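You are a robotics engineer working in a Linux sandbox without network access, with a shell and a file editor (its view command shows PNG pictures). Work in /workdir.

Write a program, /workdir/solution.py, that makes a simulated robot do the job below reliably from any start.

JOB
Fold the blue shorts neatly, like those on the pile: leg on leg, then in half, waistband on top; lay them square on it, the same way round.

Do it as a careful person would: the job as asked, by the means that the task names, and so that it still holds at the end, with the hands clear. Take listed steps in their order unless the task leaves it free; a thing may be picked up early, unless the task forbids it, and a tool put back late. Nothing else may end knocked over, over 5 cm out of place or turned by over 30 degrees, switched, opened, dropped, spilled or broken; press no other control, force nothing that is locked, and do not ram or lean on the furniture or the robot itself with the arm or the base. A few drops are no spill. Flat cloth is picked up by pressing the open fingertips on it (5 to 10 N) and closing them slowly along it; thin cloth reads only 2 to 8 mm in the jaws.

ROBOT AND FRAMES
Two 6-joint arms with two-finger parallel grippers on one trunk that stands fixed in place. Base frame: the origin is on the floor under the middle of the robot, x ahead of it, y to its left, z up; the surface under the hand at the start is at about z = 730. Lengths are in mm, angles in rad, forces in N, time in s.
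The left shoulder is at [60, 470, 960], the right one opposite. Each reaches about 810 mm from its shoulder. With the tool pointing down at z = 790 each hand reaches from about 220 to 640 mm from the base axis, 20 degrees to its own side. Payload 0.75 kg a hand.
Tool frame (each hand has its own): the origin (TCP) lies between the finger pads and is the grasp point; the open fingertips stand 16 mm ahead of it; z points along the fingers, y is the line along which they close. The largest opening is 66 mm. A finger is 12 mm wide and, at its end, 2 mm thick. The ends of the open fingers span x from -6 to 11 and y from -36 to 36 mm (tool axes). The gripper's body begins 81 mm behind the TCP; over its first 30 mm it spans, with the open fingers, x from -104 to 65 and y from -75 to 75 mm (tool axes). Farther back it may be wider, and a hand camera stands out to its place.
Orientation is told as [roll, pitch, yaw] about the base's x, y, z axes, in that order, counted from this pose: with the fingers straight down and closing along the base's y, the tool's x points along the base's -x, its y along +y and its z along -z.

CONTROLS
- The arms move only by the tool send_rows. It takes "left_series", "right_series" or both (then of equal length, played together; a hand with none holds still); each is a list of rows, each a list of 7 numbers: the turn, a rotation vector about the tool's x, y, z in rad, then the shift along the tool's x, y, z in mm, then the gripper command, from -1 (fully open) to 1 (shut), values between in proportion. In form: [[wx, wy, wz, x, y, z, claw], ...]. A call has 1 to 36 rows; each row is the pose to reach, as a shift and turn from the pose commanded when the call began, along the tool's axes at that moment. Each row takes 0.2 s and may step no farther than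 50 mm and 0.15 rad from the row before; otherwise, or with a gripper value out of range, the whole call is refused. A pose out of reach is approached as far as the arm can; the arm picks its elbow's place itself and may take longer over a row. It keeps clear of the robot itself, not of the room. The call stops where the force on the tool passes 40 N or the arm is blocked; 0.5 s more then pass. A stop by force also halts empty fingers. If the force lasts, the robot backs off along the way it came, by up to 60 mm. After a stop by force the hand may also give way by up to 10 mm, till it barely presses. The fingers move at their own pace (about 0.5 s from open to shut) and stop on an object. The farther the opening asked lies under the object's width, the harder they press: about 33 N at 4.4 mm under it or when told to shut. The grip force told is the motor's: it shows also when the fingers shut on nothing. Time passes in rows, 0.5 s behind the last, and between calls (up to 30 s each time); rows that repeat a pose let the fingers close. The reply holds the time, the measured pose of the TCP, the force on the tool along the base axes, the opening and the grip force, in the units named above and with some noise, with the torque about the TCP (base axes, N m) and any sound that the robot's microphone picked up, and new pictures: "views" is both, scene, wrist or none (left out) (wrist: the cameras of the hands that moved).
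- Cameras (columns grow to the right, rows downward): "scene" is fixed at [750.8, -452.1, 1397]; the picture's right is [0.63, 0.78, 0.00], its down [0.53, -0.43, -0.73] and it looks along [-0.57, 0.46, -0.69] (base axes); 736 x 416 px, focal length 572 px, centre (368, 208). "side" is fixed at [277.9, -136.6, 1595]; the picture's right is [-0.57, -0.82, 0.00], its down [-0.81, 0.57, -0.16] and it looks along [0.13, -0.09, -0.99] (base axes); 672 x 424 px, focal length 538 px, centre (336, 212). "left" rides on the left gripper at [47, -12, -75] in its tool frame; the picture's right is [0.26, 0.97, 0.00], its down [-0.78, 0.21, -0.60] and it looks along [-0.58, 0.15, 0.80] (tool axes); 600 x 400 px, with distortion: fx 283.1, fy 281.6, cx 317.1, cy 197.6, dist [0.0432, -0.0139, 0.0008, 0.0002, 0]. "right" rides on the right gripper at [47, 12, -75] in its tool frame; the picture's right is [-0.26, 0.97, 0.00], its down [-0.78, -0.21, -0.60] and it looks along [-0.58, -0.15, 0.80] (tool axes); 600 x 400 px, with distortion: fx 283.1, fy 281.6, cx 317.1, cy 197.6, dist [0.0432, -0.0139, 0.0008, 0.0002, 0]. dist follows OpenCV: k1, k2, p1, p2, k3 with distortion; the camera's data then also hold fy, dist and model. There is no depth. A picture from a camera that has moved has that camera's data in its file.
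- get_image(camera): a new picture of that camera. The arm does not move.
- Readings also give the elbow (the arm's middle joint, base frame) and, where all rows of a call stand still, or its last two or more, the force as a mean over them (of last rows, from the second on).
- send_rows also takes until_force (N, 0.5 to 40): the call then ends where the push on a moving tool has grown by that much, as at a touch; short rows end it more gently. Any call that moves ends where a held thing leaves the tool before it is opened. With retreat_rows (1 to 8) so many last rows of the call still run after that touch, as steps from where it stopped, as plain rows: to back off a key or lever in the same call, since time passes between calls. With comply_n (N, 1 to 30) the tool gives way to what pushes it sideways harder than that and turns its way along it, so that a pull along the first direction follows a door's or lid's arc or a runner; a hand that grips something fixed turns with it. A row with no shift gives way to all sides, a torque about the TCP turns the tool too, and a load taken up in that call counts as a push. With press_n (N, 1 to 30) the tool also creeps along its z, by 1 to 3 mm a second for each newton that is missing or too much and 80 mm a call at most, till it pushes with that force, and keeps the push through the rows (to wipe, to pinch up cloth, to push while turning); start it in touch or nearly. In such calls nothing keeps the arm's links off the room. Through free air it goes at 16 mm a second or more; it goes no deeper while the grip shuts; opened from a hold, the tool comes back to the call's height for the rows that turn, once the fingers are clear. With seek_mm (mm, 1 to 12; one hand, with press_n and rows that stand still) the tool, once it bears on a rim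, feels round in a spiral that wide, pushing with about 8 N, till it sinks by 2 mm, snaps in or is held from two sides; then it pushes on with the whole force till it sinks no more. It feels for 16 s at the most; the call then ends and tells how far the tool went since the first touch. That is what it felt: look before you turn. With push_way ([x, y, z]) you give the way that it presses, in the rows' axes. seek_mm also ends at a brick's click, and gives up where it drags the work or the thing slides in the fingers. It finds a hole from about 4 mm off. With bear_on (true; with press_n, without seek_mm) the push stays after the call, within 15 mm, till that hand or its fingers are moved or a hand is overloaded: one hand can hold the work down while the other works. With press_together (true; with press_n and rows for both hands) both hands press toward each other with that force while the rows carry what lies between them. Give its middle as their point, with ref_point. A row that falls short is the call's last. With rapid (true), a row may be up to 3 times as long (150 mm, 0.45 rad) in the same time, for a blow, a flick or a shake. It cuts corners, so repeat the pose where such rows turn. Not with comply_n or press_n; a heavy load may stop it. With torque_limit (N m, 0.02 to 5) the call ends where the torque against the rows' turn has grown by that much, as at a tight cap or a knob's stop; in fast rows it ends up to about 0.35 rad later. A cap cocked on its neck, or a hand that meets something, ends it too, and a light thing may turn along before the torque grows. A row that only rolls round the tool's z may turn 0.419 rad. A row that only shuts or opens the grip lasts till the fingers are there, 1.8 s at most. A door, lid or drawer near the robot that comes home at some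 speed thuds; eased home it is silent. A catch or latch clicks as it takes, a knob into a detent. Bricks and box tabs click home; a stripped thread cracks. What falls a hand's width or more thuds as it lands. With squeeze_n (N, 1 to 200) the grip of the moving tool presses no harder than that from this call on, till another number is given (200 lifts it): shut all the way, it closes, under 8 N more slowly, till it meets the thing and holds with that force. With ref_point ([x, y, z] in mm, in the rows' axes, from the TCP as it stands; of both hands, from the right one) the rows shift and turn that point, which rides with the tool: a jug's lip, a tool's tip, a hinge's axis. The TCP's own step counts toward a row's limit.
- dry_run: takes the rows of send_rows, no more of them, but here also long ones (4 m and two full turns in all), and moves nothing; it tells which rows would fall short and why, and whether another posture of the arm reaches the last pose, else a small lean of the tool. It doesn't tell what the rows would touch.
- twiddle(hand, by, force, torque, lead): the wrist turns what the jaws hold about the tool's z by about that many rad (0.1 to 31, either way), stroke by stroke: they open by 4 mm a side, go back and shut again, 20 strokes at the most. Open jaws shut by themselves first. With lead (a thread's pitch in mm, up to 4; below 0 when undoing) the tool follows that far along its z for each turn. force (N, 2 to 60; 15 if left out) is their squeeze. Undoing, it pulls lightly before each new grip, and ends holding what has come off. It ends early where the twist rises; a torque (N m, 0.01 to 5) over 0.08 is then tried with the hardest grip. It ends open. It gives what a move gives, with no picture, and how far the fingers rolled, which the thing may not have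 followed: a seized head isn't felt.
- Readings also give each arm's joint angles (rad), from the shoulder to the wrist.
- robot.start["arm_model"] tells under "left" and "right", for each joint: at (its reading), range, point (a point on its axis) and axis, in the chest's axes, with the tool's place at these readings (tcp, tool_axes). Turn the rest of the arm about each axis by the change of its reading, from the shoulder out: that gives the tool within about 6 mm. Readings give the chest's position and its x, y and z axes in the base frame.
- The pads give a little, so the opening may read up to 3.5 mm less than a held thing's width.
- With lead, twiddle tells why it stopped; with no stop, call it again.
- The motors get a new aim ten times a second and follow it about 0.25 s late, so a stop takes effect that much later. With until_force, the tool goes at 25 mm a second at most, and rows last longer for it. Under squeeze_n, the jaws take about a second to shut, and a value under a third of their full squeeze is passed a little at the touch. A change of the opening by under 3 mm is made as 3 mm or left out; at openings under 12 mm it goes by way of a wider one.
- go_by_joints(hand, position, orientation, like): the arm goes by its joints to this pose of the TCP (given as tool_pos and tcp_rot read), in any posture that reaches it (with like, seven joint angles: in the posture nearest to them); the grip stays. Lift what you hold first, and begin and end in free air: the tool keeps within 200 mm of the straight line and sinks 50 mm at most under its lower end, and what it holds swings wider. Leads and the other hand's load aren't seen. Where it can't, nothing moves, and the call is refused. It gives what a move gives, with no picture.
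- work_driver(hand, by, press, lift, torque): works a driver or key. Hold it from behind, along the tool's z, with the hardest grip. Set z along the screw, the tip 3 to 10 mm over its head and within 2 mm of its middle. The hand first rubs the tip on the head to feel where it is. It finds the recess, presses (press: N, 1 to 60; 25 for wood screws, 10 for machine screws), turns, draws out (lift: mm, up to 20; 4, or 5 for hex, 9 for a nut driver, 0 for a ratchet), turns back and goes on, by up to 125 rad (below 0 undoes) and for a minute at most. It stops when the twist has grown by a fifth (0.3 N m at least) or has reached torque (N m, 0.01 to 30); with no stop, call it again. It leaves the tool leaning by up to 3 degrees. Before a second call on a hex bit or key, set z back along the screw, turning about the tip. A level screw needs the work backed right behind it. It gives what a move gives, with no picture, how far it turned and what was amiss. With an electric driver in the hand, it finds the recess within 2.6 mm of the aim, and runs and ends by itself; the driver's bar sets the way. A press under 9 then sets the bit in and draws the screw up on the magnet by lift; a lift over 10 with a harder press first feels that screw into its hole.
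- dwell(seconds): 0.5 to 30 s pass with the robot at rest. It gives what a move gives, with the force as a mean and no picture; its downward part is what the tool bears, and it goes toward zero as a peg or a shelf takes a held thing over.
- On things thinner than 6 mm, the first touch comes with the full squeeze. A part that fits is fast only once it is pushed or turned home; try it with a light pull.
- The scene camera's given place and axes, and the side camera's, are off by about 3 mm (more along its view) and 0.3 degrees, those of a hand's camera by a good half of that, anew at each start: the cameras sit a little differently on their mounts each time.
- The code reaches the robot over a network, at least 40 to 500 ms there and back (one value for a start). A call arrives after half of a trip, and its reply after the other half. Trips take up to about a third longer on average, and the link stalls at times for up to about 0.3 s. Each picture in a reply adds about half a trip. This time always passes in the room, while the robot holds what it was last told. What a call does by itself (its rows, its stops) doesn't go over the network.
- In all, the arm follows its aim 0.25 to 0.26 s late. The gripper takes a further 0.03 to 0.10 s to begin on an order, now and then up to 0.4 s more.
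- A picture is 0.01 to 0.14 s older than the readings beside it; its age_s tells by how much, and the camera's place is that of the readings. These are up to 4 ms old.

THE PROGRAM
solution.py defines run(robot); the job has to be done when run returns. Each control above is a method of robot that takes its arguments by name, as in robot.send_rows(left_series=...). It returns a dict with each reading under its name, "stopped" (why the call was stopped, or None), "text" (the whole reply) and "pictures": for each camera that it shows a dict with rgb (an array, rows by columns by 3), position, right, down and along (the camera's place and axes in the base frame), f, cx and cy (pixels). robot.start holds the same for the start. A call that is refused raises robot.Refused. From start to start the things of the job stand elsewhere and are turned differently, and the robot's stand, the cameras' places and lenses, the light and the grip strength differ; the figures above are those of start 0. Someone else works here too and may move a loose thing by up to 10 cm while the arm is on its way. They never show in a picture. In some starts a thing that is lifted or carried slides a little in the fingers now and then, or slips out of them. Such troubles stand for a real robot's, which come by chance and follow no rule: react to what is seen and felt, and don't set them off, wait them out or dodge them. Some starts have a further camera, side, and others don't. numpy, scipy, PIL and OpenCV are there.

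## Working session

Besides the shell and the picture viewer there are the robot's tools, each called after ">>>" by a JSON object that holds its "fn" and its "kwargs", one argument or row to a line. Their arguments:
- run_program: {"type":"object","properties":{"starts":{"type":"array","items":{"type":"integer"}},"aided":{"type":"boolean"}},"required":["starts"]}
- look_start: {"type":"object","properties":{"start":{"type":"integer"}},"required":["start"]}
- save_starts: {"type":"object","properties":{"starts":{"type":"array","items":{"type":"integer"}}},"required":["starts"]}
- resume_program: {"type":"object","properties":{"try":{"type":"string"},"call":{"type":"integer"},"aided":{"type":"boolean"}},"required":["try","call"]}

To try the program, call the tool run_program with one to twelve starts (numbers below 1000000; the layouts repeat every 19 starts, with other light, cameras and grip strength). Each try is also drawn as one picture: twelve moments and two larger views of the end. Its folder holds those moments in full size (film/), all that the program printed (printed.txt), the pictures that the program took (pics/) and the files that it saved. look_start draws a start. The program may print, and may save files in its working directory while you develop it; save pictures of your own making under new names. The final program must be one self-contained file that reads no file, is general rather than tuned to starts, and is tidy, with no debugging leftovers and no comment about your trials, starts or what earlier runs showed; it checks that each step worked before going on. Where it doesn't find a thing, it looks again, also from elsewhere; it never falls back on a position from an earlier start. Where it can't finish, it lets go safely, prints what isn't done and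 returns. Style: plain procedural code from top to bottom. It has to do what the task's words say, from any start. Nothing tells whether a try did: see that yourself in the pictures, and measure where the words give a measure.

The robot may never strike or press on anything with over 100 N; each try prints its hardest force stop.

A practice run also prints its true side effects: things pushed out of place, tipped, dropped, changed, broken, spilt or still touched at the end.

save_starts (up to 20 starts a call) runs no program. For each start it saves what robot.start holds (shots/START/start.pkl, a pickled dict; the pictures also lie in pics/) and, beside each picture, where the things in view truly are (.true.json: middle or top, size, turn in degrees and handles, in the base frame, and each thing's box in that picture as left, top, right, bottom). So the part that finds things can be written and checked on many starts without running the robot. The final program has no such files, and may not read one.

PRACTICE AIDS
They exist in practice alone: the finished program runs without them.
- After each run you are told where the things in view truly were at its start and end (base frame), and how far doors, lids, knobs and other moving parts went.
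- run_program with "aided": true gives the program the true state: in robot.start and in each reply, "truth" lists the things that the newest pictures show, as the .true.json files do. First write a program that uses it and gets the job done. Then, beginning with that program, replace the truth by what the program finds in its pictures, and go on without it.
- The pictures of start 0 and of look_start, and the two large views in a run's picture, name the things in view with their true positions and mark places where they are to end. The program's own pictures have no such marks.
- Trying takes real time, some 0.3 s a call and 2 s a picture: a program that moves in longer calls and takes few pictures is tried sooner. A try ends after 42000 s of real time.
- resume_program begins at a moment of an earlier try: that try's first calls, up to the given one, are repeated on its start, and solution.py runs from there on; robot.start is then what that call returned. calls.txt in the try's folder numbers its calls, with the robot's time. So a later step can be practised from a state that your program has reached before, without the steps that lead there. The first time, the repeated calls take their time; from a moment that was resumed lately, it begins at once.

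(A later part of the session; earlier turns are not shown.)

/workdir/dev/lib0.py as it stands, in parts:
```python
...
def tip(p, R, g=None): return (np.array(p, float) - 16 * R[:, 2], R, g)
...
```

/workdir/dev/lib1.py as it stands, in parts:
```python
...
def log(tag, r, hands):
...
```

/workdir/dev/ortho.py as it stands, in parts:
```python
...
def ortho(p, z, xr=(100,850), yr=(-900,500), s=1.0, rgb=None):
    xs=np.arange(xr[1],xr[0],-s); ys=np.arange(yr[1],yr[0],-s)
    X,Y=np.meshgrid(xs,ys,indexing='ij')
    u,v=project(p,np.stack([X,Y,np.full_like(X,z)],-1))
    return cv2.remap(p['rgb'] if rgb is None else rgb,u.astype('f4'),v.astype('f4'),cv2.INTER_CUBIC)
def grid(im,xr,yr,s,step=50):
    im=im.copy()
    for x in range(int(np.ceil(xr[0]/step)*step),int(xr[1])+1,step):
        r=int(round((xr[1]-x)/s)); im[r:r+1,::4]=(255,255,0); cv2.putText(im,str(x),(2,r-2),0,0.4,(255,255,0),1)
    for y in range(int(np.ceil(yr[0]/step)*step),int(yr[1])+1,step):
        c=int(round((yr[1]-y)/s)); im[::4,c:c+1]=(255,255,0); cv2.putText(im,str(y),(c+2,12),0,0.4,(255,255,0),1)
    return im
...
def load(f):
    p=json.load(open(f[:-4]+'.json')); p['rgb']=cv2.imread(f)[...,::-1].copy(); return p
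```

View /workdir/pics/s.png

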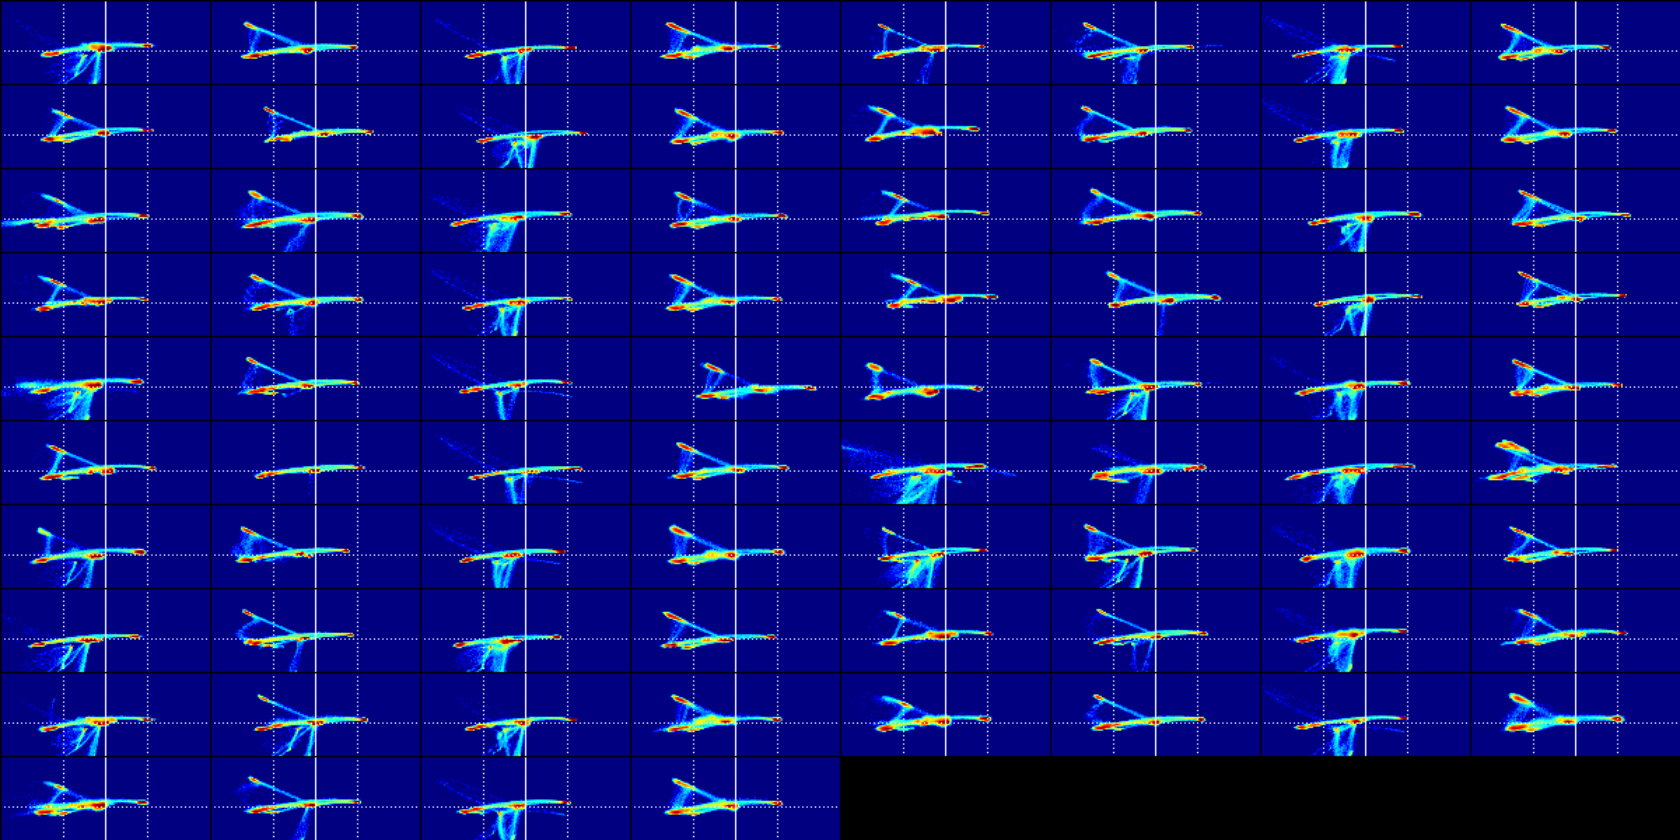

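```bash
cd /workdir; cat > dev/vis0.py <<'E'
import numpy as np, cv2
from scipy.spatial.transform import Rotation as Rot
def chroma(rgb):
    l = np.log(cv2.GaussianBlur(rgb.astype("f4"), (0, 0), 0.9) + 4)
    return l[..., 2] - l[..., 0], l[..., 1] - (l[..., 0] + l[..., 2]) / 2, np.exp(l.max(2))
def cast(pic):
    a, b, v = chroma(pic["rgb"])
    blue = (a > 0.25) & (v > 50) & (np.abs(b) < 0.12)
    if blue.sum() > 1500:
        blue &= a > np.percentile(a[blue], 80) - 0.1
        return np.median(a[blue]) - 0.5, np.median(b[blue]) + 0.03
    wood = (a < -0.4) & (v > 80) & (b > -0.08) & (b < 0.15)
    if wood.sum() > 1500:
        return np.median(a[wood]) + 0.72, np.median(b[wood]) - 0.05
    return 0.0, 0.0
def classes(pic):
    a, b, v = chroma(pic["rgb"]); ca, cb = cast(pic); a = a - ca; b = b - cb
    return dict(a=a, b=b, v=v, blue=(a > 0.27) & (np.abs(b) < 0.13) & (v > 22), wood=(a < -0.42) & (b > -0.07) & (b < 0.2) & (v > 45), red=(a < -0.35) & (b < -0.19) & (v > 35))
def grow(m, r): return cv2.dilate(m.astype("u1"), cv2.getStructuringElement(cv2.MORPH_ELLIPSE, (2 * r + 1,) * 2)) > 0
def clean(m): return cv2.morphologyEx(m.astype("u1"), cv2.MORPH_OPEN, np.ones((3, 3), "u1")) > 0
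def crossings(f, ok):
    out = []
    for ax in (0, 1):
        f0, f1, k = (f[:-1], f[1:], ok[:-1]) if ax == 0 else (f[:, :-1], f[:, 1:], ok[:, :-1])
        i, j = np.nonzero((f0 * f1 < 0) & k); t = f0[i, j] / (f0[i, j] - f1[i, j])
        out.append(np.c_[j + t * (ax == 1), i + t * (ax == 0)])
    return np.vstack(out)
def blue_edge(c): return crossings(c["a"] + 0.08, grow(clean(c["blue"]), 4) & grow(clean(c["wood"]), 4))
def rays(pic, uv):
    K = np.array([[pic["f"], 0, pic["cx"]], [0, pic.get("fy", pic["f"]), pic["cy"]], [0, 0, 1.0]])
    q = cv2.undistortPoints(np.asarray(uv, "f8").reshape(-1, 1, 2), K, np.array(pic.get("dist", [0] * 5), "f8")).reshape(-1, 2)
    return np.c_[q, np.ones(len(q))] @ np.array([pic["right"], pic["down"], pic["along"]])
def ground(o, d, z): return o[:2] + d[:, :2] * ((z - o[2]) / d[:, 2:])
E
cat > dev/t1.py <<'E'
import sys; sys.path.insert(0,'dev')
from vis0 import *
import pickle, json
im=np.full((1100,1400,3),255,'u1'); A=[]
for i in range(19):
    s=pickle.load(open(f'shots/{i}/start.pkl','rb'))
    T=[t for f in ('side','scene') for t in json.load(open(f'shots/{i}/pics/000_{f}.true.json'))['things'] if t['name']=='blue shorts'][0]
    c=np.array(T['own_corners'])[:,:2]; C=(c[0]+c[1])/2; d=(c[2]+c[3])/2-C; d/=np.linalg.norm(d); n=np.array([-d[1],d[0]])
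    print(i,((c-C)@np.c_[d,n]).round().tolist(),[np.round(cast(s['pictures'][k]),2).tolist() for k in ('scene','side','left','right')])
    p=s['pictures']['side']; e=blue_edge(classes(p)); g=ground(np.array(p['position']),rays(p,e),733)
    q=(g-C)@np.c_[d,n]; A.append(q)
    col=tuple(int(x) for x in np.random.RandomState(i).randint(0,200,3))
    for u,v in q: cv2.circle(im,(int(700-2*v),int(1030-2*u)),0,col,-1)
for u in range(0,501,50): im[1030-2*u,::6]=0
for v in range(-300,301,50): im[::6,700-2*v]=0
cv2.imwrite('pics/s.png',im); pickle.dump(A,open('dev/outl.pkl','wb'))
E
python dev/t1.py
```

```text
0 [[-1.0, 317.0], [1.0, -317.0], [481.0, -196.0], [478.0, 196.0]] [[0.009999999776482582, -0.029999999329447746], [-0.03999999910593033, -0.009999999776482582], [0.05999999865889549, -0.0], [-0.029999999329447746, -0.009999999776482582]]
1 [[-1.0, 317.0], [1.0, -317.0], [480.0, -196.0], [478.0, 196.0]] [[0.0, -0.019999999552965164], [0.15000000596046448, 0.0], [0.20999999344348907, 0.009999999776482582], [0.029999999329447746, 0.009999999776482582]]
2 [[-1.0, 317.0], [1.0, -317.0], [481.0, -196.0], [478.0, 196.0]] [[-0.03999999910593033, 0.0], [0.009999999776482582, -0.0], [-0.0, -0.019999999552965164], [0.07000000029802322, -0.0]]
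3 [[-1.0, 317.0], [1.0, -317.0], [481.0, -196.0], [478.0, 196.0]] [[-0.019999999552965164, -0.009999999776482582], [0.019999999552965164, -0.009999999776482582], [0.029999999329447746, -0.009999999776482582], [0.009999999776482582, -0.009999999776482582]]
4 [[-1.0, 317.0], [1.0, -317.0], [481.0, -196.0], [478.0, 196.0]] [[-0.10999999940395355, -0.029999999329447746], [-0.009999999776482582, -0.009999999776482582], [0.009999999776482582, -0.019999999552965164], [0.38999998569488525, 0.05000000074505806]]
5 [[-1.0, 317.0], [1.0, -317.0], [479.0, -197.0], [478.0, 197.0]] [[0.07000000029802322, 0.0], [0.03999999910593033, -0.009999999776482582], [0.12999999523162842, 0.009999999776482582], [0.09000000357627869, -0.009999999776482582]]
6 [[-1.0, 317.0], [1.0, -317.0], [481.0, -196.0], [478.0, 196.0]] [[-0.07999999821186066, 0.0], [-0.12999999523162842, -0.009999999776482582], [-0.05000000074505806, -0.0], [0.029999999329447746, 0.0]]
7 [[-1.0, 317.0], [1.0, -317.0], [481.0, -196.0], [478.0, 196.0]] [[-0.12999999523162842, 0.009999999776482582], [-0.07000000029802322, -0.009999999776482582], [-0.11999999731779099, 0.009999999776482582], [-0.05000000074505806, 0.009999999776482582]]
8 [[-1.0, 317.0], [1.0, -317.0], [481.0, -196.0], [478.0, 196.0]] [[0.009999999776482582, -0.0], [0.09000000357627869, -0.0], [0.07999999821186066, -0.009999999776482582], [0.009999999776482582, -0.009999999776482582]]
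9 [[-1.0, 317.0], [1.0, -317.0], [481.0, -196.0], [478.0, 196.0]] [[-0.05000000074505806, -0.019999999552965164], [0.009999999776482582, -0.019999999552965164], [0.0, -0.019999999552965164], [0.019999999552965164, -0.009999999776482582]]
10 [[-1.0, 317.0], [1.0, -317.0], [481.0, -196.0], [478.0, 196.0]] [[-0.05000000074505806, -0.009999999776482582], [-0.07000000029802322, -0.009999999776482582], [-0.09000000357627869, -0.019999999552965164], [-0.10999999940395355, -0.009999999776482582]]
11 [[-1.0, 317.0], [1.0, -317.0], [481.0, -196.0], [478.0, 196.0]] [[-0.14000000059604645, -0.029999999329447746], [-0.10000000149011612, -0.019999999552965164], [-0.07999999821186066, -0.019999999552965164], [-0.05000000074505806, -0.019999999552965164]]
12 [[-1.0, 317.0], [1.0, -317.0], [481.0, -196.0], [478.0, 196.0]] [[-0.009999999776482582, -0.029999999329447746], [0.009999999776482582, -0.029999999329447746], [0.10000000149011612, -0.019999999552965164], [0.10999999940395355, -0.009999999776482582]]
13 [[-1.0, 317.0], [1.0, -317.0], [481.0, -196.0], [478.0, 196.0]] [[0.07000000029802322, -0.03999999910593033], [0.2199999988079071, -0.029999999329447746], [0.12999999523162842, -0.03999999910593033], [0.07999999821186066, -0.05000000074505806]]
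14 [[-2.0, 317.0], [2.0, -317.0], [480.0, -197.0], [478.0, 197.0]] [[-0.10999999940395355, 0.05999999865889549], [0.019999999552965164, 0.0], [-0.029999999329447746, -0.009999999776482582], [0.019999999552965164, 0.009999999776482582]]
15 [[-1.0, 317.0], [1.0, -317.0], [481.0, -196.0], [478.0, 196.0]] [[-0.10000000149011612, -0.019999999552965164], [0.05000000074505806, -0.009999999776482582], [0.029999999329447746, -0.019999999552965164], [-0.15000000596046448, -0.009999999776482582]]
16 [[-1.0, 317.0], [1.0, -317.0], [481.0, -196.0], [478.0, 196.0]] [[-0.03999999910593033, -0.019999999552965164], [-0.03999999910593033, -0.019999999552965164], [-0.029999999329447746, -0.009999999776482582], [-0.019999999552965164, -0.019999999552965164]]
17 [[-1.0, 317.0], [1.0, -317.0], [481.0, -196.0], [478.0, 196.0]] [[0.029999999329447746, -0.029999999329447746], [0.07999999821186066, -0.029999999329447746], [-0.029999999329447746, -0.05999999865889549], [0.07999999821186066, -0.03999999910593033]]
18 [[-2.0, 317.0], [2.0, -317.0], [480.0, -196.0], [478.0, 196.0]] [[-0.009999999776482582, -0.009999999776482582], [0.05000000074505806, -0.009999999776482582], [-0.019999999552965164, -0.019999999552965164], [0.009999999776482582, -0.009999999776482582]]
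```

View /workdir/pics/s.png

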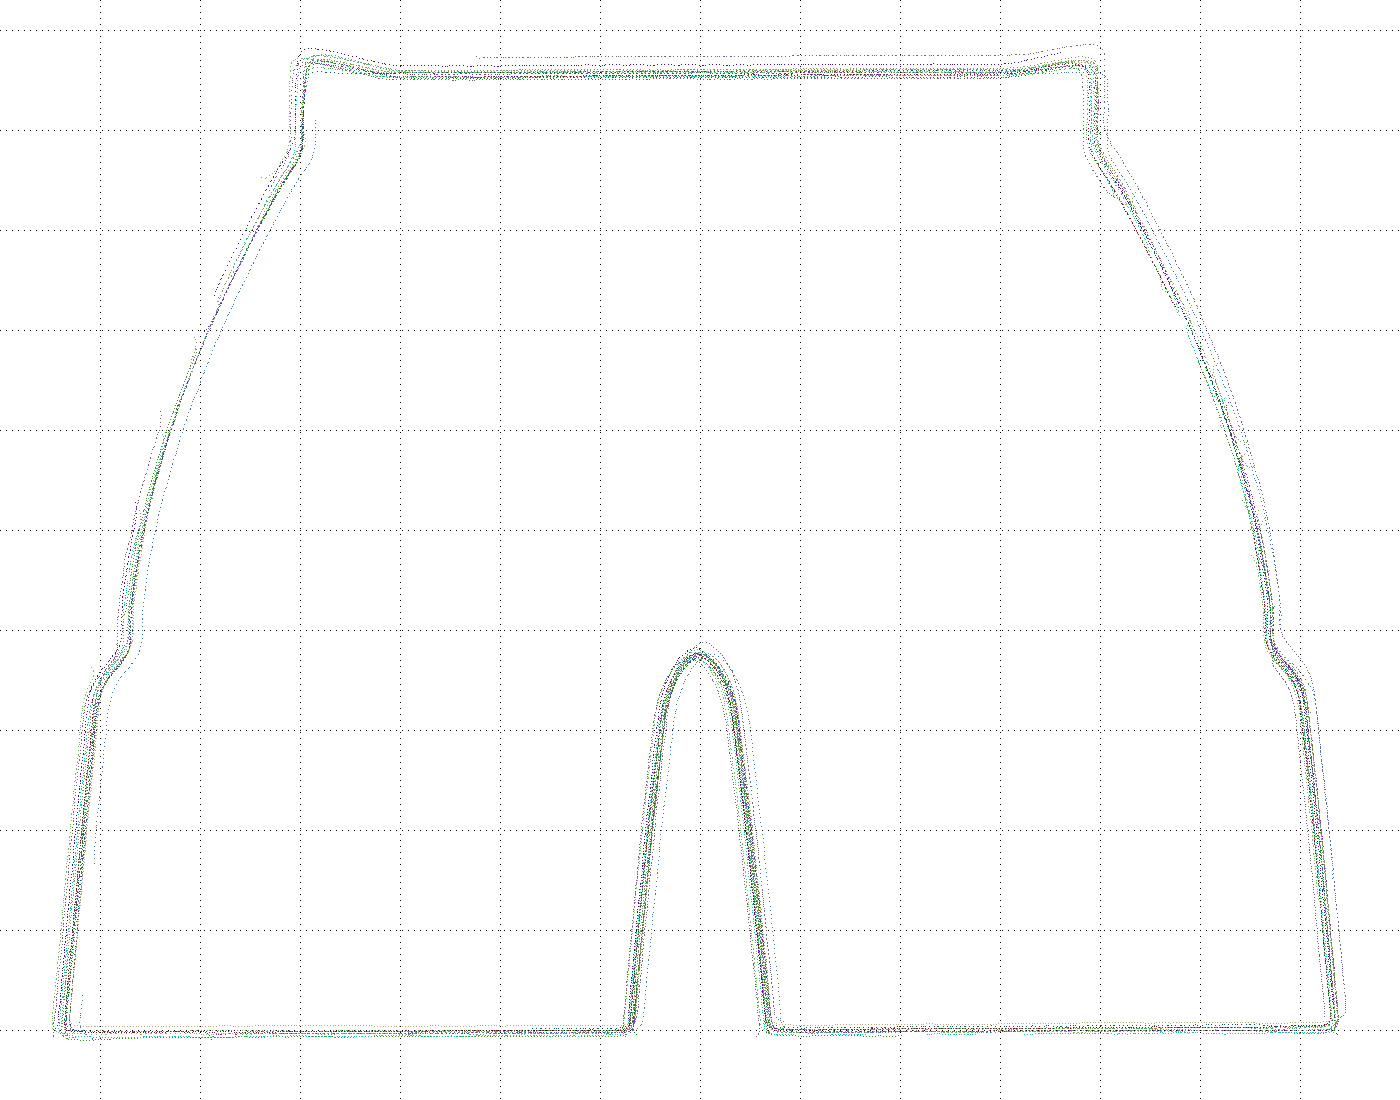

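```bash
cd /workdir; cat >> dev/vis0.py <<'E'
from scipy.optimize import least_squares
HALF = np.array([(187,0),(183,8),(172,15),(150,19),(0,35),(0,318),(165,303),(177,298),(188,287),(210,286),(250,279),(300,265),(350,246),(400,223),(440,198),(483,198),(478,160),(478,0)], float)
FULL = np.vstack([HALF, HALF[-2:0:-1] * [1, -1]])
def dist_to(poly, q):
    a, b = poly, np.roll(poly, -1, 0); e = b - a
    d = q[:, None] - a; t = np.clip((d * e).sum(2) / (e * e).sum(1), 0, 1)
    r = d - t[..., None] * e; D = np.hypot(r[..., 0], r[..., 1]); k = D.argmin(1); i = np.arange(len(q))
    return D[i, k] * np.sign(r[i, k, 0] * e[k, 1] - r[i, k, 1] * e[k, 0])
E
cat > dev/t2.py <<'E'
import sys; sys.path.insert(0,'dev')
from vis0 import *
import pickle, json
np.set_printoptions(suppress=True,precision=1,linewidth=200)
R0=np.diag([-1.,1,-1])
for st in (4,8,12,15):
    s,D=pickle.load(open(f'runs/007_start{st}/data.pkl','rb'))
    T=[t for t in D[3]['truth'] if t['name']=='blue shorts'][0]
    c=np.array(T['own_corners'])[:,:2]; C=(c[0]+c[1])/2; d=(c[2]+c[3])/2-C; d/=np.linalg.norm(d); n=np.array([-d[1],d[0]]); M=np.c_[d,n]
    for h in ('left','right'):
        print(st,h)
        for r in [s]+D[:11]:
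            p=r['pictures'][h]; e=blue_edge(classes(p)); e=e[::max(1,len(e)//400)]; dd=rays(p,e); o=np.array(p['position'])
            R=Rot.from_euler('xyz',r[h+'_tcp_rot']).as_matrix()@R0; tip=np.array(r[h+'_tool_pos'])+16*R[:,2]
            def f(x,raw=False):
                Q=Rot.from_rotvec(x[:3]).as_matrix(); oo=tip+x[3:]+Q@(o-tip); d2=dd@Q.T
                g=ground(oo,d2,733); w=p['f']/np.linalg.norm(np.c_[g,g[:,0]*0+733]-oo,axis=1)
                res=dist_to(FULL,(g-C)@M)
                if raw: return res
                return np.r_[res*w*0.6,x[:3]/0.06,x[3:]/10]
            x=least_squares(f,np.zeros(6),loss='soft_l1',f_scale=1.0,x_scale=[.01]*3+[5]*3).x
            print('  tip',tip.round(0),'n',len(e),'rot',np.degrees(x[:3]),'tool',np.degrees(R.T@x[:3]),'sh',x[3:],'res0 %.1f res %.1f'%(np.median(abs(f(x*0,1))),np.median(abs(f(x,1)))))
E
python dev/t2.py
```

```text
4 left
  tip [383. 168. 952.] n 694 rot [-4.2  0.5  1. ] tool [ 4.2  0.5 -1. ] sh [-3.1  2.1  1.2] res0 19.4 res 0.5
  tip [ 300.  399. 1095.] n 517 rot [-2.4 -1.2  0.4] tool [ 1.4 -2.3  0. ] sh [ 0.3 -3.2 -1.8] res0 17.6 res 0.4
  tip [ 299.  302. 1145.] n 513 rot [-2.5 -0.8  0.3] tool [ 0.9 -2.5 -0.5] sh [-7.1 -5.9  1.1] res0 20.6 res 0.4
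  tip [ 350.  204. 1102.] n 763 rot [-2.5  0.1  0.4] tool [ 2.5  0.1 -0.5] sh [-4.9 -6.5  0.4] res0 25.0 res 0.5
  tip [ 446.  202. 1102.] n 407 rot [-2.7 -1.   0.6] tool [-0.6 -2.6 -1. ] sh [-6.4 -5.2  1.9] res0 11.6 res 0.3
  tip [ 499.  250. 1053.] n 519 rot [-2.9 -1.1  0.2] tool [-2.6 -1.7 -0.2] sh [-1.4 -4.  -2.6] res0 11.6 res 0.4
  tip [332. 180. 945.] n 451 rot [-3.1  0.4  1.3] tool [ 3.1 -0.5 -1.3] sh [-3.9 -3.5  0.7] res0 17.7 res 0.3
  tip [559. 198. 902.] n 447 rot [0.5 1.8 2.9] tool [-1.2  1.3 -2.9] sh [  7.8 -15.9  -0.3] res0 12.2 res 0.2
  tip [603. 170. 836.] n 785 rot [7.4 7.4 9.1] tool [-10.4   5.6  -7.2] sh [ 25.2 -24.9  -7.6] res0 8.2 res 0.4
  tip [332. 260. 827.] n 565 rot [-1.3 -4.2 -0.6] tool [ 4.1 -1.6  0.5] sh [-13.4  -8.   -1.9] res0 10.1 res 0.4
  tip [330. 259. 827.] n 709 rot [-1.8 -0.7  2.6] tool [ 0.6 -1.9 -2.6] sh [-0.9 -7.  -0.2] res0 22.6 res 0.8
  tip [ 299.  400. 1094.] n 514 rot [-2.4 -1.1  0.4] tool [ 1.3 -2.3 -0. ] sh [ 0.6 -3.6 -1.8] res0 17.8 res 0.4
4 right
  tip [ 399. -123.  953.] n 574 rot [-0.6  0.6 -1.3] tool [0.6 0.6 1.3] sh [ 8.7 -1.1  7. ] res0 9.0 res 0.4
  tip [ 302. -399. 1098.] n 774 rot [-1.9 -0.5 -1.1] tool [1.6 0.5 1.5] sh [ 0.6 -3.8 -0.9] res0 13.4 res 0.3
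  tip [ 300. -301. 1145.] n 439 rot [-1.4 -0.7 -1.5] tool [1.6 0.7 1.3] sh [ 2.6 -0.9  2.8] res0 16.2 res 0.4
  tip [ 349. -203. 1104.] n 379 rot [ 0.3 -0.4 -1.4] tool [-0.3 -0.4  1.4] sh [  6.1 -11.5   2.7] res0 14.2 res 0.4
  tip [ 446. -203. 1104.] n 410 rot [-1.3 -0.7 -1.3] tool [1.1 1.4 0.8] sh [-0.1  0.2  2.2] res0 8.8 res 0.3
  tip [ 498. -250. 1053.] n 402 rot [-1.5 -0.6 -1.3] tool [-0.4  1.6  1.3] sh [ 0.4 -0.5 -2. ] res0 12.8 res 0.5
  tip [ 332. -181.  945.] n 413 rot [-0.5 -1.3 -0.3] tool [ 0.9 -1.1  0.3] sh [ 0.9 -3.2 -0.4] res0 7.6 res 0.3
  tip [ 559. -199.  905.] n 569 rot [-2.1  1.  -1. ] tool [2.4 0.3 0.9] sh [ 8.7  2.1 -4.8] res0 1.8 res 0.1
  tip [ 603. -169.  840.] n 607 rot [-7.9 31.8 -3.2] tool [10.  30.6  6.5] sh [62.2 19.2 37.8] res0 1.8 res 0.3
  tip [ 332. -260.  828.] n 462 rot [-1.2  0.2  0. ] tool [ 0.9 -0.9 -0. ] sh [ 3.4 -1.6 -7. ] res0 2.1 res 0.2
  tip [ 330. -260.  828.] n 676 rot [-0.3 -0.8  0.3] tool [ 0.8 -0.2 -0.3] sh [ 1.5  0.4 -3.2] res0 0.9 res 0.3
  tip [ 300. -400. 1095.] n 781 rot [-2.1 -0.6 -1.1] tool [1.8 0.6 1.5] sh [ 0.5 -3.2 -0.4] res0 13.3 res 0.3
8 left
  tip [ 320.  152. 1005.] n 415 rot [-0.3  2.7 -0.5] tool [0.3 2.7 0.5] sh [0.9 3.7 5.6] res0 5.1 res 0.5
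  tip [ 299.  402. 1096.] n 419 rot [-1.9  2.  -0.9] tool [2.5 0.6 1.3] sh [-0.2  0.7  1.5] res0 17.7 res 0.4
  tip [ 299.  303. 1143.] n 446 rot [-1.   2.3 -1.1] tool [2.5 0.7 0.8] sh [-0.6  4.5  2.7] res0 13.6 res 0.5
  tip [ 350.  203. 1100.] n 548 rot [-0.6  2.6 -0.9] tool [0.6 2.6 0.9] sh [-0.1  4.2  5.1] res0 8.6 res 0.5
  tip [ 448.  201. 1102.] n 483 rot [-0.7  1.6 -0.7] tool [ 1.8 -0.5  0.2] sh [-5.8  4.4  1.6] res0 5.3 res 0.3
  tip [ 498.  250. 1051.] n 428 rot [-1.6  2.3 -1.3] tool [ 0.9 -2.6  1.2] sh [0.6 4.8 0.2] res0 14.1 res 0.5
  tip [331. 180. 942.] n 509 rot [-0.7  2.8 -0. ] tool [1.5 2.5 0.1] sh [1.8 3.6 4.3] res0 4.0 res 0.4
  tip [557. 200. 900.] n 707 rot [1.3 7.6 1.2] tool [-3.5  6.8 -1.5] sh [17.6 -6.6  5. ] res0 5.4 res 0.3
  tip [603. 169. 834.] n 759 rot [16.6 21.  10.7] tool [-20.   19.   -8.2] sh [ 39.7 -35.4   5. ] res0 4.0 res 0.5
  tip [330. 258. 825.] n 514 rot [-3.3 -0.2 -0.7] tool [2.2 2.4 0.7] sh [-4.8  6.5  3.1] res0 1.6 res 0.1
  tip [328. 260. 825.] n 660 rot [-0.5  2.5  1. ] tool [ 2.3  1.2 -0.9] sh [0.8 1.2 3.8] res0 6.7 res 0.5
  tip [ 300.  399. 1095.] n 423 rot [-1.8  2.2 -0.9] tool [2.6 0.9 1.3] sh [1.5 0.8 3. ] res0 17.1 res 0.5
8 right
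  tip [ 375. -186.  983.] n 569 rot [ 2.3  1.3 -0.1] tool [-2.3  1.3  0.1] sh [5.  1.1 7.6] res0 9.8 res 0.4
  tip [ 303. -398. 1094.] n 481 rot [ 0.9 -0.5  0.7] tool [-0.3 -0.9 -0.9] sh [1.6 1.9 4.3] res0 9.8 res 0.5
  tip [ 299. -298. 1144.] n 496 rot [ 1.  -0.7  0.6] tool [-0.2 -1.2 -0.5] sh [-3.4  3.3  2.6] res0 11.4 res 0.3
  tip [ 348. -201. 1101.] n 616 rot [ 1.1 -0.4  0.5] tool [-1.1 -0.4 -0.5] sh [-3.2  4.8  1.5] res0 12.1 res 0.6
  tip [ 448. -201. 1103.] n 405 rot [ 1.  -0.6  0.4] tool [ 0.3 -1.1 -0.3] sh [-1.4  0.9  2.4] res0 7.6 res 0.1
  tip [ 498. -250. 1053.] n 481 rot [ 1.3 -0.9  0.6] tool [ 1.5 -0.5 -0.6] sh [-1.8 -0.2  0.8] res0 6.0 res 0.7
  tip [ 334. -180.  946.] n 466 rot [ 1.2 -0.2  0.1] tool [-1.1 -0.6 -0.1] sh [-2.8  4.2  1.2] res0 9.6 res 0.4
  tip [ 559. -195.  903.] n 790 rot [ 0.   1.1 -0.2] tool [0.3 1.1 0.3] sh [ 8.9  5.1 -7.3] res0 2.1 res 0.1
  tip [ 602. -167.  836.] n 417 rot [-6.8  8.7 -5.7] tool [8.8 7.6 4.6] sh [19.9 19.9  2.7] res0 2.2 res 0.4
  tip [ 332. -260.  824.] n 591 rot [ 4.2 -4.   1.9] tool [-5.7  0.8 -1.9] sh [-10.5   0.2   3.8] res0 7.3 res 0.2
  tip [ 329. -261.  826.] n 620 rot [ 0.7 -0.4 -1.1] tool [-0.1 -0.8  1.1] sh [-2.5  4.2  3.3] res0 15.9 res 0.6
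  tip [ 299. -401. 1095.] n 468 rot [ 0.9 -0.2  0.9] tool [-0.5 -0.6 -1. ] sh [4.9 0.3 6.4] res0 10.4 res 0.7
12 left
  tip [339. 104. 979.] n 457 rot [-1.4 -2.   0.2] tool [ 1.4 -2.  -0.2] sh [-1.5 -9.6  2.5] res0 15.1 res 0.4
  tip [ 302.  400. 1095.] n 642 rot [ 0.4 -3.   0.5] tool [-1.9 -2.3 -0.7] sh [-0.4 -4.8 -3.2] res0 16.6 res 0.5
  tip [ 301.  300. 1143.] n 786 rot [-0.8 -2.4  0.6] tool [-1.5 -2.1 -0.5] sh [-0.3 -5.7  3.9] res0 19.5 res 0.5
  tip [ 349.  204. 1103.] n 502 rot [-1.  -2.2  0.5] tool [ 1.  -2.2 -0.5] sh [-0.8 -7.4  3.7] res0 10.1 res 0.4
  tip [ 446.  202. 1102.] n 448 rot [-0.9 -2.7  0.7] tool [-2.6 -1.2 -0.4] sh [-5.1 -6.4  3.4] res0 16.3 res 0.7
  tip [ 498.  250. 1052.] n 407 rot [-0.6 -2.4  0.4] tool [-2.3  0.9 -0.3] sh [ 1.2 -4.2 -0.8] res0 6.3 res 0.6
  tip [332. 179. 945.] n 489 rot [-1.2 -2.   0.2] tool [ 0.5 -2.3 -0.2] sh [ 0.7 -9.   2.3] res0 17.2 res 0.5
  tip [560. 198. 903.] n 521 rot [ 0.3 -1.8  0.6] tool [ 0.2 -1.8 -0.5] sh [ 2.9 -9.4  4.7] res0 5.7 res 0.1
  tip [604. 169. 838.] n 679 rot [10.8 29.5  8.2] tool [-14.2  27.6  -9.5] sh [ 65.8 -44.6  67.5] res0 9.7 res 0.7
  tip [333. 260. 825.] n 375 rot [-0.6 -0.8 -0. ] tool [ 1.  -0.1  0. ] sh [ 4.3 -6.4 -3.2] res0 7.6 res 0.1
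  tip [330. 259. 826.] n 585 rot [-0.7 -2.  -0.3] tool [-1.2 -1.8  0.3] sh [ 1.3 -8.   4.2] res0 9.6 res 0.4
  tip [ 300.  400. 1093.] n 634 rot [ 0.4 -3.   0.5] tool [-1.9 -2.3 -0.7] sh [-0.6 -4.8 -3.6] res0 16.0 res 0.6
12 right
  tip [ 343. -239. 1045.] n 774 rot [ 2.6  2.1 -1. ] tool [-2.6  2.2  1. ] sh [-4.1 -5.6  0.8] res0 12.4 res 0.3
  tip [ 303. -399. 1096.] n 413 rot [ 2.4  1.8 -0.8] tool [-3.2  0.1  0.2] sh [0.  2.8 2.8] res0 12.4 res 0.4
  tip [ 301. -300. 1142.] n 496 rot [ 1.9  2.2 -0.4] tool [-2.9 -0.1  0.7] sh [-2.6  0.4  2.3] res0 18.6 res 0.5
  tip [ 348. -202. 1103.] n 780 rot [ 1.5  2.1 -0.6] tool [-1.5  2.1  0.6] sh [-4.  -1.   1.3] res0 12.9 res 0.3
  tip [ 447. -202. 1103.] n 451 rot [ 2.1  2.  -0.7] tool [-2.1 -1.4  1.5] sh [-3.5 -1.8 -0.3] res0 17.2 res 0.4
  tip [ 499. -248. 1052.] n 499 rot [ 2.3  1.6 -0.4] tool [ 0.1 -2.8  0.4] sh [-5.4 -2.3 -1.3] res0 17.6 res 0.3
  tip [ 331. -179.  941.] n 514 rot [ 1.3  2.3 -1.9] tool [-2.   1.9  1.8] sh [-2.  -0.1  0.8] res0 8.8 res 0.3
  tip [ 559. -199.  900.] n 401 rot [ 1.4  3.6 -2.2] tool [-0.1  3.6  2.5] sh [7.5 1.1 0.2] res0 8.8 res 0.4
  tip [ 601. -170.  837.] n 736 rot [ -8.1   9.5 -12.1] tool [12.1  7.3 10.1] sh [ 47.5  18.1 -22.8] res0 6.6 res 0.3
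  tip [ 332. -259.  826.] n 508 rot [-0.3 -0.2 -1.5] tool [-0.  -0.3  1.5] sh [-7.3 -1.5 -5.6] res0 4.0 res 0.2
  tip [ 330. -261.  825.] n 468 rot [ 1.1  1.8 -3. ] tool [-2.1  0.3  3. ] sh [-1.3  1.9  1. ] res0 2.1 res 0.2
  tip [ 300. -398. 1095.] n 411 rot [ 2.4  1.7 -0.8] tool [-3.1 -0.   0.2] sh [-1.2  2.3  2.2] res0 11.4 res 0.5
15 left
  tip [ 289.   20. 1019.] n 763 rot [ 0.5 -3.1  2.1] tool [-0.5 -3.1 -2.1] sh [ 3.9  3.9 -0.1] res0 15.1 res 0.3
  tip [ 304.  400. 1097.] n 589 rot [ 3.2 -1.2  1.9] tool [-2.9  0.6 -2.6] sh [ 2.7  5.6 -8.9] res0 28.1 res 0.6
  tip [ 302.  302. 1145.] n 695 rot [ 2.6 -1.9  2.7] tool [-3.5  0.9 -2.3] sh [ 3.5  0.  -1.2] res0 30.9 res 0.4
  tip [ 350.  205. 1103.] n 212 rot [ 2.  -3.1  2.1] tool [-2.  -3.1 -2.1] sh [0.9 3.2 1.9] res0 25.2 res 0.2
  tip [ 447.  203. 1102.] n 654 rot [ 2.7 -2.3  2.6] tool [-3.2  2.7 -1.4] sh [-7.8 -2.7  2.4] res0 23.1 res 0.5
  tip [ 499.  249. 1053.] n 470 rot [ 3.  -1.5  2.4] tool [ 0.6  3.3 -2.4] sh [-0.1 -1.3 -4.5] res0 36.2 res 0.7
  tip [332. 180. 945.] n 561 rot [ 0.9 -2.8  0.5] tool [-1.6 -2.5 -0.6] sh [ 4.3  4.7 -9.2] res0 13.6 res 0.5
  tip [560. 199. 901.] n 330 rot [-0.6  9.9  1.3] tool [-2.4  9.6 -2. ] sh [39.5  5.4 -7. ] res0 6.0 res 0.5
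  tip [602. 170. 838.] n 395 rot [ 4.1 20.6  2.6] tool [-5.8 19.7 -5.1] sh [ 44.3 -14.4  -2.9] res0 3.1 res 0.8
  tip [330. 258. 828.] n 11 rot [ 0.3 -0.1  0.2] tool [-0.1 -0.3 -0.2] sh [ 0.4  1.6 -0.1] res0 2.7 res 0.1
  tip [329. 259. 827.] n 562 rot [ 1.3  3.3 -3. ] tool [1.7 3.1 3. ] sh [ 8.   9.3 18.5] res0 2.7 res 0.4
  tip [ 301.  402. 1094.] n 599 rot [ 3.2 -1.3  1.9] tool [-2.9  0.6 -2.6] sh [ 2.1  5.4 -9.7] res0 28.1 res 0.6
15 right
  tip [ 404. -370.  959.] n 580 rot [ 8.4 20.9 -3. ] tool [-8.5 20.8  2.9] sh [ 91.2 -39.9  46.1] res0 7.0 res 2.2
  tip [ 303. -401. 1094.] n 521 rot [-1.   1.6 -2.5] tool [-0.6  1.7  2.6] sh [ 1.3 -2.3  4. ] res0 6.6 res 0.3
  tip [ 300. -299. 1143.] n 524 rot [-0.7  1.3 -2.7] tool [-0.3  1.5  2.6] sh [-1.7 -3.8  1. ] res0 8.3 res 0.2
  tip [ 350. -201. 1101.] n 724 rot [-1.3  1.  -2.6] tool [1.3 1.1 2.6] sh [ 0.2 -5.2  1.2] res0 14.2 res 0.4
  tip [ 446. -200. 1102.] n 455 rot [-0.4  2.  -2.7] tool [-1.4  1.3  2.8] sh [ 1.5 -5.   2.3] res0 11.4 res 0.2
  tip [ 499. -248. 1053.] n 486 rot [-0.2  1.3 -2.7] tool [-1.2 -0.6  2.7] sh [-2.8 -6.1 -1. ] res0 6.5 res 0.3
  tip [ 332. -180.  940.] n 450 rot [-1.5  0.9 -2.4] tool [1.1 1.3 2.4] sh [ 1.1 -4.4  1.1] res0 9.8 res 0.4
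  tip [ 559. -201.  902.] n 442 rot [-0.6  2.  -2.5] tool [1.3 1.6 2.5] sh [ 4.3 -7.3 -6.1] res0 2.2 res 0.1
  tip [ 603. -174.  836.] n 756 rot [-0.4  4.3 -2.8] tool [1.5 3.7 3.2] sh [0.6 2.5 4.4] res0 3.9 res 0.1
  tip [ 331. -263.  825.] n 555 rot [-3.2 -0.8 -0.7] tool [ 1.4 -3.   0.7] sh [-9.9 -2.4 -5. ] res0 8.9 res 0.5
  tip [ 329. -263.  825.] n 598 rot [-1.4  1.  -2.7] tool [-0.   1.7  2.7] sh [ 0.1 -2.7  1.4] res0 9.5 res 0.5
  tip [ 300. -397. 1095.] n 527 rot [-1.   1.6 -2.6] tool [-0.6  1.7  2.6] sh [ 1.8 -2.3  3.9] res0 7.4 res 0.3
```

```bash
cd /workdir; cat > dev/t3.py <<'E'
import sys; sys.path.insert(0,'dev')
from vis0 import *
import pickle, json
np.set_printoptions(suppress=True,precision=1,linewidth=200)
R0=np.diag([-1.,1,-1])
s,D=pickle.load(open(f'runs/007_start4/data.pkl','rb'))
print(s['arm_model']['left'])
def axes(model,q):
    R=np.eye(3); t=np.zeros(3); out=[]
    for j,a in zip(model['joints'],q):
        p=R@np.array(j['point'])+t; ax=R@np.array(j['axis']); out.append((p,ax))
        Q=Rot.from_rotvec(ax*(a-j['at'])).as_matrix(); R=Q@R; t=Q@(t-p)+p
    return out,R@np.array(model['tcp'])+t
for r in D[:11]:
    o,t=axes(s['arm_model']['left'],r['left_joint angles']); print(r['left_joint angles'], t+r['chest position']-np.array(r['left_tool_pos']))
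E
python dev/t3.py
```

```text
{'at': [0.75154, 0.31957, 0.0, 1.4467, 0.00052, 1.38963, 0.75032], 'range': [[-3.05433, 3.05433], [-1.81514, 1.22173], [0.0, 0.0], [0.03491, 3.10669], [-3.05433, 3.05433], [-1.8326, 2.19911], [-3.05433, 3.05433]], 'point': [[60.0, 470.0, -48.1], [60.0, 470.0, 0.0], [60.0, 470.0, 0.0], [170.2, 367.1, 266.1], [313.5, 233.1, 227.3], [385.2, 166.1, 207.9], [384.1, 167.1, 103.1]], 'axis': [[0.0, 0.0, -1.0], [0.6828, 0.7306, 0.0], [0.0, 0.0, 0.0], [0.6828, 0.7306, 0.0], [-0.7167, 0.6698, 0.1942], [0.6827, 0.7307, -0.0005], [0.0107, -0.0094, 0.9999]], 'slides': [False, False, False, False, False, False, False], 'tcp': [383.1, 168.0, 8.1], 'tool_axes': [[-1.0, 0.0004, 0.0099], [0.0005, 1.0, 0.0094], [-0.0099, 0.0094, -0.9999]]}Traceback (most recent call last):
  File "/workdir/dev/t3.py", line 15, in <module>
    o,t=axes(s['arm_model']['left'],r['left_joint angles']); print(r['left_joint angles'], t+r['chest position']-np.array(r['left_tool_pos']))
        ~~~~^^^^^^^^^^^^^^^^^^^^^^^^^^^^^^^^^^^^^^^^^^^^^^^
  File "/workdir/dev/t3.py", line 10, in axes
    for j,a in zip(model['joints'],q):
                   ~~~~~^^^^^^^^^^
KeyError: 'joints'
```

```bash
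cd /workdir; cat > dev/t3.py <<'E'
import sys; sys.path.insert(0,'dev')
from vis0 import *
import pickle, json
np.set_printoptions(suppress=True,precision=1,linewidth=220)
R0=np.diag([-1.,1,-1])
def axes(model,q):
    R=np.eye(3); t=np.zeros(3); out=[]
    for p,ax,a0,a in zip(model['point'],model['axis'],model['at'],q):
        p=R@p+t; ax=R@ax; out.append((p+[0,0,960],ax))
        Q=Rot.from_rotvec(ax*(a-a0)).as_matrix(); R=Q@R; t=Q@(t-p)+p
    del out[2]
    return np.array(out)
def basis(J,tip,R):
    # twists about the tip (rot3, shift3) per parameter
    tw=np.c_[J[:,1],np.cross(J[:,1],tip-J[:,0])]
    hand=tip-120*R[:,2]
    pts=[(J[1,0]+J[2,0])/2,J[2,0],(J[2,0]+J[4,0])/2,hand]; ms=[0.8,0.4,0.7,1.0]
    tau=[sum(m*np.cross(p-J[j,0],[0,0,-9.8e-3])@J[j,1] for p,m in list(zip(pts,ms))[k:]) for j,k in ((1,0),(2,2),(4,3))]
    return np.vstack([tw,tw[[1,2,4]]*np.array(tau)[:,None]])
for st in (4,8,12,15):
    s,D=pickle.load(open(f'runs/007_start{st}/data.pkl','rb'))
    T=[t for t in D[3]['truth'] if t['name']=='blue shorts'][0]
    c=np.array(T['own_corners'])[:,:2]; C=(c[0]+c[1])/2; d=(c[2]+c[3])/2-C; d/=np.linalg.norm(d); n=np.array([-d[1],d[0]]); M=np.c_[d,n]
    for h in ('left','right'):
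        V=[]
        for k,r in enumerate([s]+D[:11]):
            p=r['pictures'][h]; e=blue_edge(classes(p)); e=e[::max(1,len(e)//120)]; dd=rays(p,e); o=np.array(p['position'])
            R=Rot.from_euler('xyz',r[h+'_tcp_rot']).as_matrix()@R0; tip=np.array(r[h+'_tool_pos'])+16*R[:,2]
            V.append((dd,o,R,tip,basis(axes(s['arm_model'][h],r[h+'_joint angles']),tip,R),p['f']))
        pri=np.r_[[.03]*6,[.004]*3,[.003]*3,[1.5]*3]
        def f(x,raw=False,use=range(12)):
            x=x*pri; out=[]
            for k in use:
                dd,o,R,tip,B,ff=V[k]
                t=x[:9]@B; Q=Rot.from_rotvec(t[:3]).as_matrix(); oo=tip+t[3:]+Q@(o-tip)+R@x[12:]; d2=dd@(Rot.from_rotvec(R@x[9:12]).as_matrix()@Q).T
                g=ground(oo,d2,733); w=ff/np.linalg.norm(np.c_[g,g[:,0]*0+733]-oo,axis=1)
                res=dist_to(FULL,(g-C)@M)
                out.append(res if raw else res*w*0.3)
            if raw: return out
            return np.r_[np.concatenate(out),x/pri]
        x=least_squares(f,np.zeros(15),loss='soft_l1').x
        print(st,h,'dq',np.degrees(x[:6]*.03),'c',x[6:9]*4,'cam',np.degrees(x[9:12]*.003),x[12:]*1.5)
        print('    res',np.array([np.percentile(abs(r),75) for r in f(x,True)]))
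        x2=least_squares(lambda x:f(x,use=[0,1,2]),np.zeros(15),loss='soft_l1').x
        print('  3pics res',np.array([np.percentile(abs(r),75) for r in f(x2,True)]), 'twist diff',[np.r_[np.degrees(t[:3]),t[3:]] for t in [((x-x2)*pri)[:9]@V[k][4] for k in (8,)]])
E
python dev/t3.py
```

```text
4 left dq [-0.4 -1.1  0.1  2.1 -1.4  0.5] c [1.5 0.4 2.3] cam [-0.1  0.2 -0. ] [-0.   0.5  3. ]
    res [2.1 1.9 1.1 1.3 1.4 1.7 2.  0.6 1.  0.8 2.5 1.6]
  3pics res [1.  1.2 1.2 2.1 1.7 2.1 1.3 2.3 2.5 3.  6.5 0.9] twist diff [array([ 0. ,  0.3,  0.1,  1.9,  2. , -0.6])]
4 right dq [ 0.7  0.4 -1.1 -1.8  0.6  1.5] c [ 0.3  1.2 -1.2] cam [-0.1 -0.   0. ] [-0.5 -0.7  0.5]
    res [1.  1.  1.1 0.9 0.9 1.1 1.5 0.3 0.5 0.4 1.3 1.1]
  3pics res [0.7 0.4 1.1 0.7 1.5 2.5 1.5 2.2 2.4 0.9 2.2 0.6] twist diff [array([-0.2,  0.2,  0.1,  0.8, -0. , -2.5])]
8 left dq [-0.6  0.3 -0.9  1.6  1.8 -1. ] c [ 0.1  0.2 -1.6] cam [ 0.1 -0.   0. ] [-0.1  0.5 -1.9]
    res [1.5 1.5 1.4 1.6 1.3 3.7 1.3 0.7 1.  0.9 2.7 1.6]
  3pics res [1.  1.1 1.1 1.2 2.7 3.4 1.  2.  4.  0.9 3.8 1.2] twist diff [array([ 0.2,  0.2,  0. , -1.4,  0.5, -3.6])]
8 right dq [-0.2 -0.1 -0.9  0.9 -0.4 -0.7] c [ 1.1  0.7 -0.6] cam [-0.   0.1  0. ] [ 1.6 -0.5 -0.1]
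    res [1.5 1.7 1.1 1.7 0.6 1.8 1.8 0.4 0.9 0.8 2.5 1.7]
  3pics res [0.7 0.6 1.  0.9 2.9 2.8 0.8 2.6 3.3 1.1 5.7 0.9] twist diff [array([-0.2,  0.4, -0. ,  2.5, -2.7, -5. ])]
12 left dq [ 0.6 -0.5  0.1 -0.6 -2.1  0.8] c [ 1.2 -0.1 -2.4] cam [-0.   0.2  0. ] [-0.2 -2.  -3.3]
    res [2.3 1.8 1.3 1.3 1.8 1.9 1.6 0.9 1.1 0.4 2.3 2. ]
  3pics res [1.1 0.8 1.2 1.5 4.4 4.3 1.2 4.1 4.9 2.2 2.5 0.8] twist diff [array([ 0.3,  0.3,  0. ,  1.8,  4.6, -5.7])]
12 right dq [-1.1  0.  -0.5  2.6  1.1  0.2] c [ 0.3  0.4 -4.4] cam [-0.  -0.1 -0. ] [-0.9  0.6  0.6]
    res [0.6 1.1 1.1 0.9 0.7 1.3 1.2 0.6 0.7 0.6 0.9 1. ]
  3pics res [0.6 0.9 0.9 0.9 1.3 2.2 1.4 1.7 2.4 3.2 1.6 0.8] twist diff [array([-0. , -0. , -0.1,  1.8, -1.6, -0.1])]
15 left dq [ 1.3  1.3 -1.1 -3.5  0.3  2.7] c [-0.2 -0.2 -1.6] cam [-0.1 -0.   0. ] [-1.8 -1.8 -1. ]
    res [1.4 1.3 1.5 0.5 1.6 2.  1.5 1.6 1.7 1.2 0.8 1.4]
  3pics res [0.6 1.3 1.3 0.8 5.  6.5 3.2 7.  8.  4.9 5.4 1.4] twist diff [array([ 0.6,  0.6, -0.2, -0.3, -4.5, -6.3])]
15 right dq [-0.4  0.9 -1.  -0.   1.9  2.3] c [-0.3  0.4 -2.4] cam [ 0.3 -0.2 -0. ] [-0.1  1.2 -1.4]
    res [1.7 0.9 1.  1.  0.7 1.5 1.5 0.9 0.4 1.2 1.8 1. ]
  3pics res [0.9 0.8 0.8 5.3 1.3 4.6 3.9 1.5 1.3 4.1 2.5 1.1] twist diff [array([-0.2,  0.3,  0. , -0.3,  0.8, -2.2])]
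```

```bash
cd /workdir; cat > dev/t4.py <<'E'
import sys; sys.path.insert(0,'dev')
from vis0 import *
from ortho import *
import pickle, json
np.set_printoptions(suppress=True,precision=2,linewidth=220)
ims=[]
for st in (4,8,12,15):
    s,D=pickle.load(open(f'runs/007_start{st}/data.pkl','rb'))
    for h in ('left','right'):
        o=[]
        for r in [s]+D[:11]:
            a,b,v=chroma(r['pictures'][h]['rgb']); m=v>60
            H=np.histogram(a[m],bins=125,range=(-1.25,1.25))[0]; H=np.convolve(H,[1,2,1],'same'); c=np.linspace(-1.24,1.24,125)
            o.append((c[70+H[70:].argmax()],c[H[:52].argmax()]))
        print(st,h,np.array(o).T[0],np.array(o).T[1])
    T=[t for t in D[0]['truth'] if 'red' in t['name']][0]; print(T)
    p=D[0]['pictures']['right']; c=T['centre'] if 'centre' in T else T['middle']
    xr=(c[0]-200,c[0]+200); yr=(c[1]-220,c[1]+220)
    ims.append(grid(ortho(p,762,xr,yr,0.55),xr,yr,0.55)[:720,:800])
cv2.imwrite('pics/s.png',np.vstack([np.hstack(ims[:2]),np.hstack(ims[2:])])[...,::-1])
E
python dev/t4.py
```

```text
4 left [0.52 0.52 0.52 0.52 0.5  0.52 0.52 0.52 0.5  0.52 0.52 0.52] [-0.72 -0.7  -0.72 -0.7  -0.7  -0.7  -0.7  -0.7  -0.7  -0.7  -0.68 -0.7 ]
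4 right [0.9  0.3  0.3  0.3  0.3  0.88 0.9  0.3  0.28 0.88 0.88 0.32] [-0.3  -0.34 -0.34 -0.34 -0.34 -0.34 -0.34 -0.32 -0.34 -0.38 -0.32 -0.34]
{'name': 'folded red shorts', 'centre': [373.0, -480.0, 754.0], 'size': [317.0, 278.0, 16.0], 'yaw': -88.0, 'tilt': 0, 'foot_top_z': [746.0, 762.0]}
8 left [0.58 0.58 0.58 0.58 0.58 0.58 0.58 0.58 0.58 0.58 0.58 0.58] [-0.62 -0.62 -0.62 -0.56 -0.62 -0.6  -0.62 -0.6  -0.62 -0.62 -0.58 -0.62]
8 right [0.52 0.5  0.5  0.5  0.5  0.5  0.52 0.52 0.5  0.52 0.5  0.5 ] [-0.68 -0.7  -0.68 -0.7  -0.7  -0.68 -0.7  -0.68 -0.7  -0.72 -0.68 -0.7 ]
{'name': 'folded red shorts', 'centre': [382.0, -509.0, 754.0], 'size': [317.0, 278.0, 16.0], 'yaw': -86.0, 'tilt': 0, 'foot_top_z': [746.0, 762.0]}
12 left [0.6  0.52 0.6  0.6  0.6  0.6  0.62 0.6  0.58 0.62 0.6  0.52] [-0.6  -0.6  -0.6  -0.6  -0.62 -0.6  -0.58 -0.58 -0.6  -0.58 -0.58 -0.6 ]
12 right [0.62 0.62 0.62 0.62 0.6  0.6  0.62 0.62 0.62 0.62 0.62 0.62] [-0.6  -0.6  -0.6  -0.62 -0.6  -0.6  -0.6  -0.6  -0.6  -0.62 -0.58 -0.6 ]
{'name': 'folded red shorts', 'centre': [453.0, -583.0, 754.0], 'size': [317.0, 278.0, 16.0], 'yaw': -91.0, 'tilt': 0, 'foot_top_z': [746.0, 762.0]}
15 left [0.54 0.52 0.54 0.52 0.52 0.5  0.52 0.4  0.36 0.32 0.5  0.52] [-0.58 -0.28 -0.32 -0.22 -0.82 -0.82 -0.28 -0.8  -0.84 -0.64 -0.64 -0.28]
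15 right [0.34 0.48 0.46 0.46 0.46 0.44 0.46 0.32 0.3  0.44 0.46 0.48] [-0.84 -0.84 -0.84 -0.84 -0.84 -0.84 -0.84 -0.86 -0.84 -0.76 -0.86 -0.86]
{'name': 'folded red shorts', 'centre': [398.0, -656.0, 754.0], 'size': [317.0, 278.0, 16.0], 'yaw': -91.0, 'tilt': 0, 'foot_top_z': [746.0, 762.0]}
```

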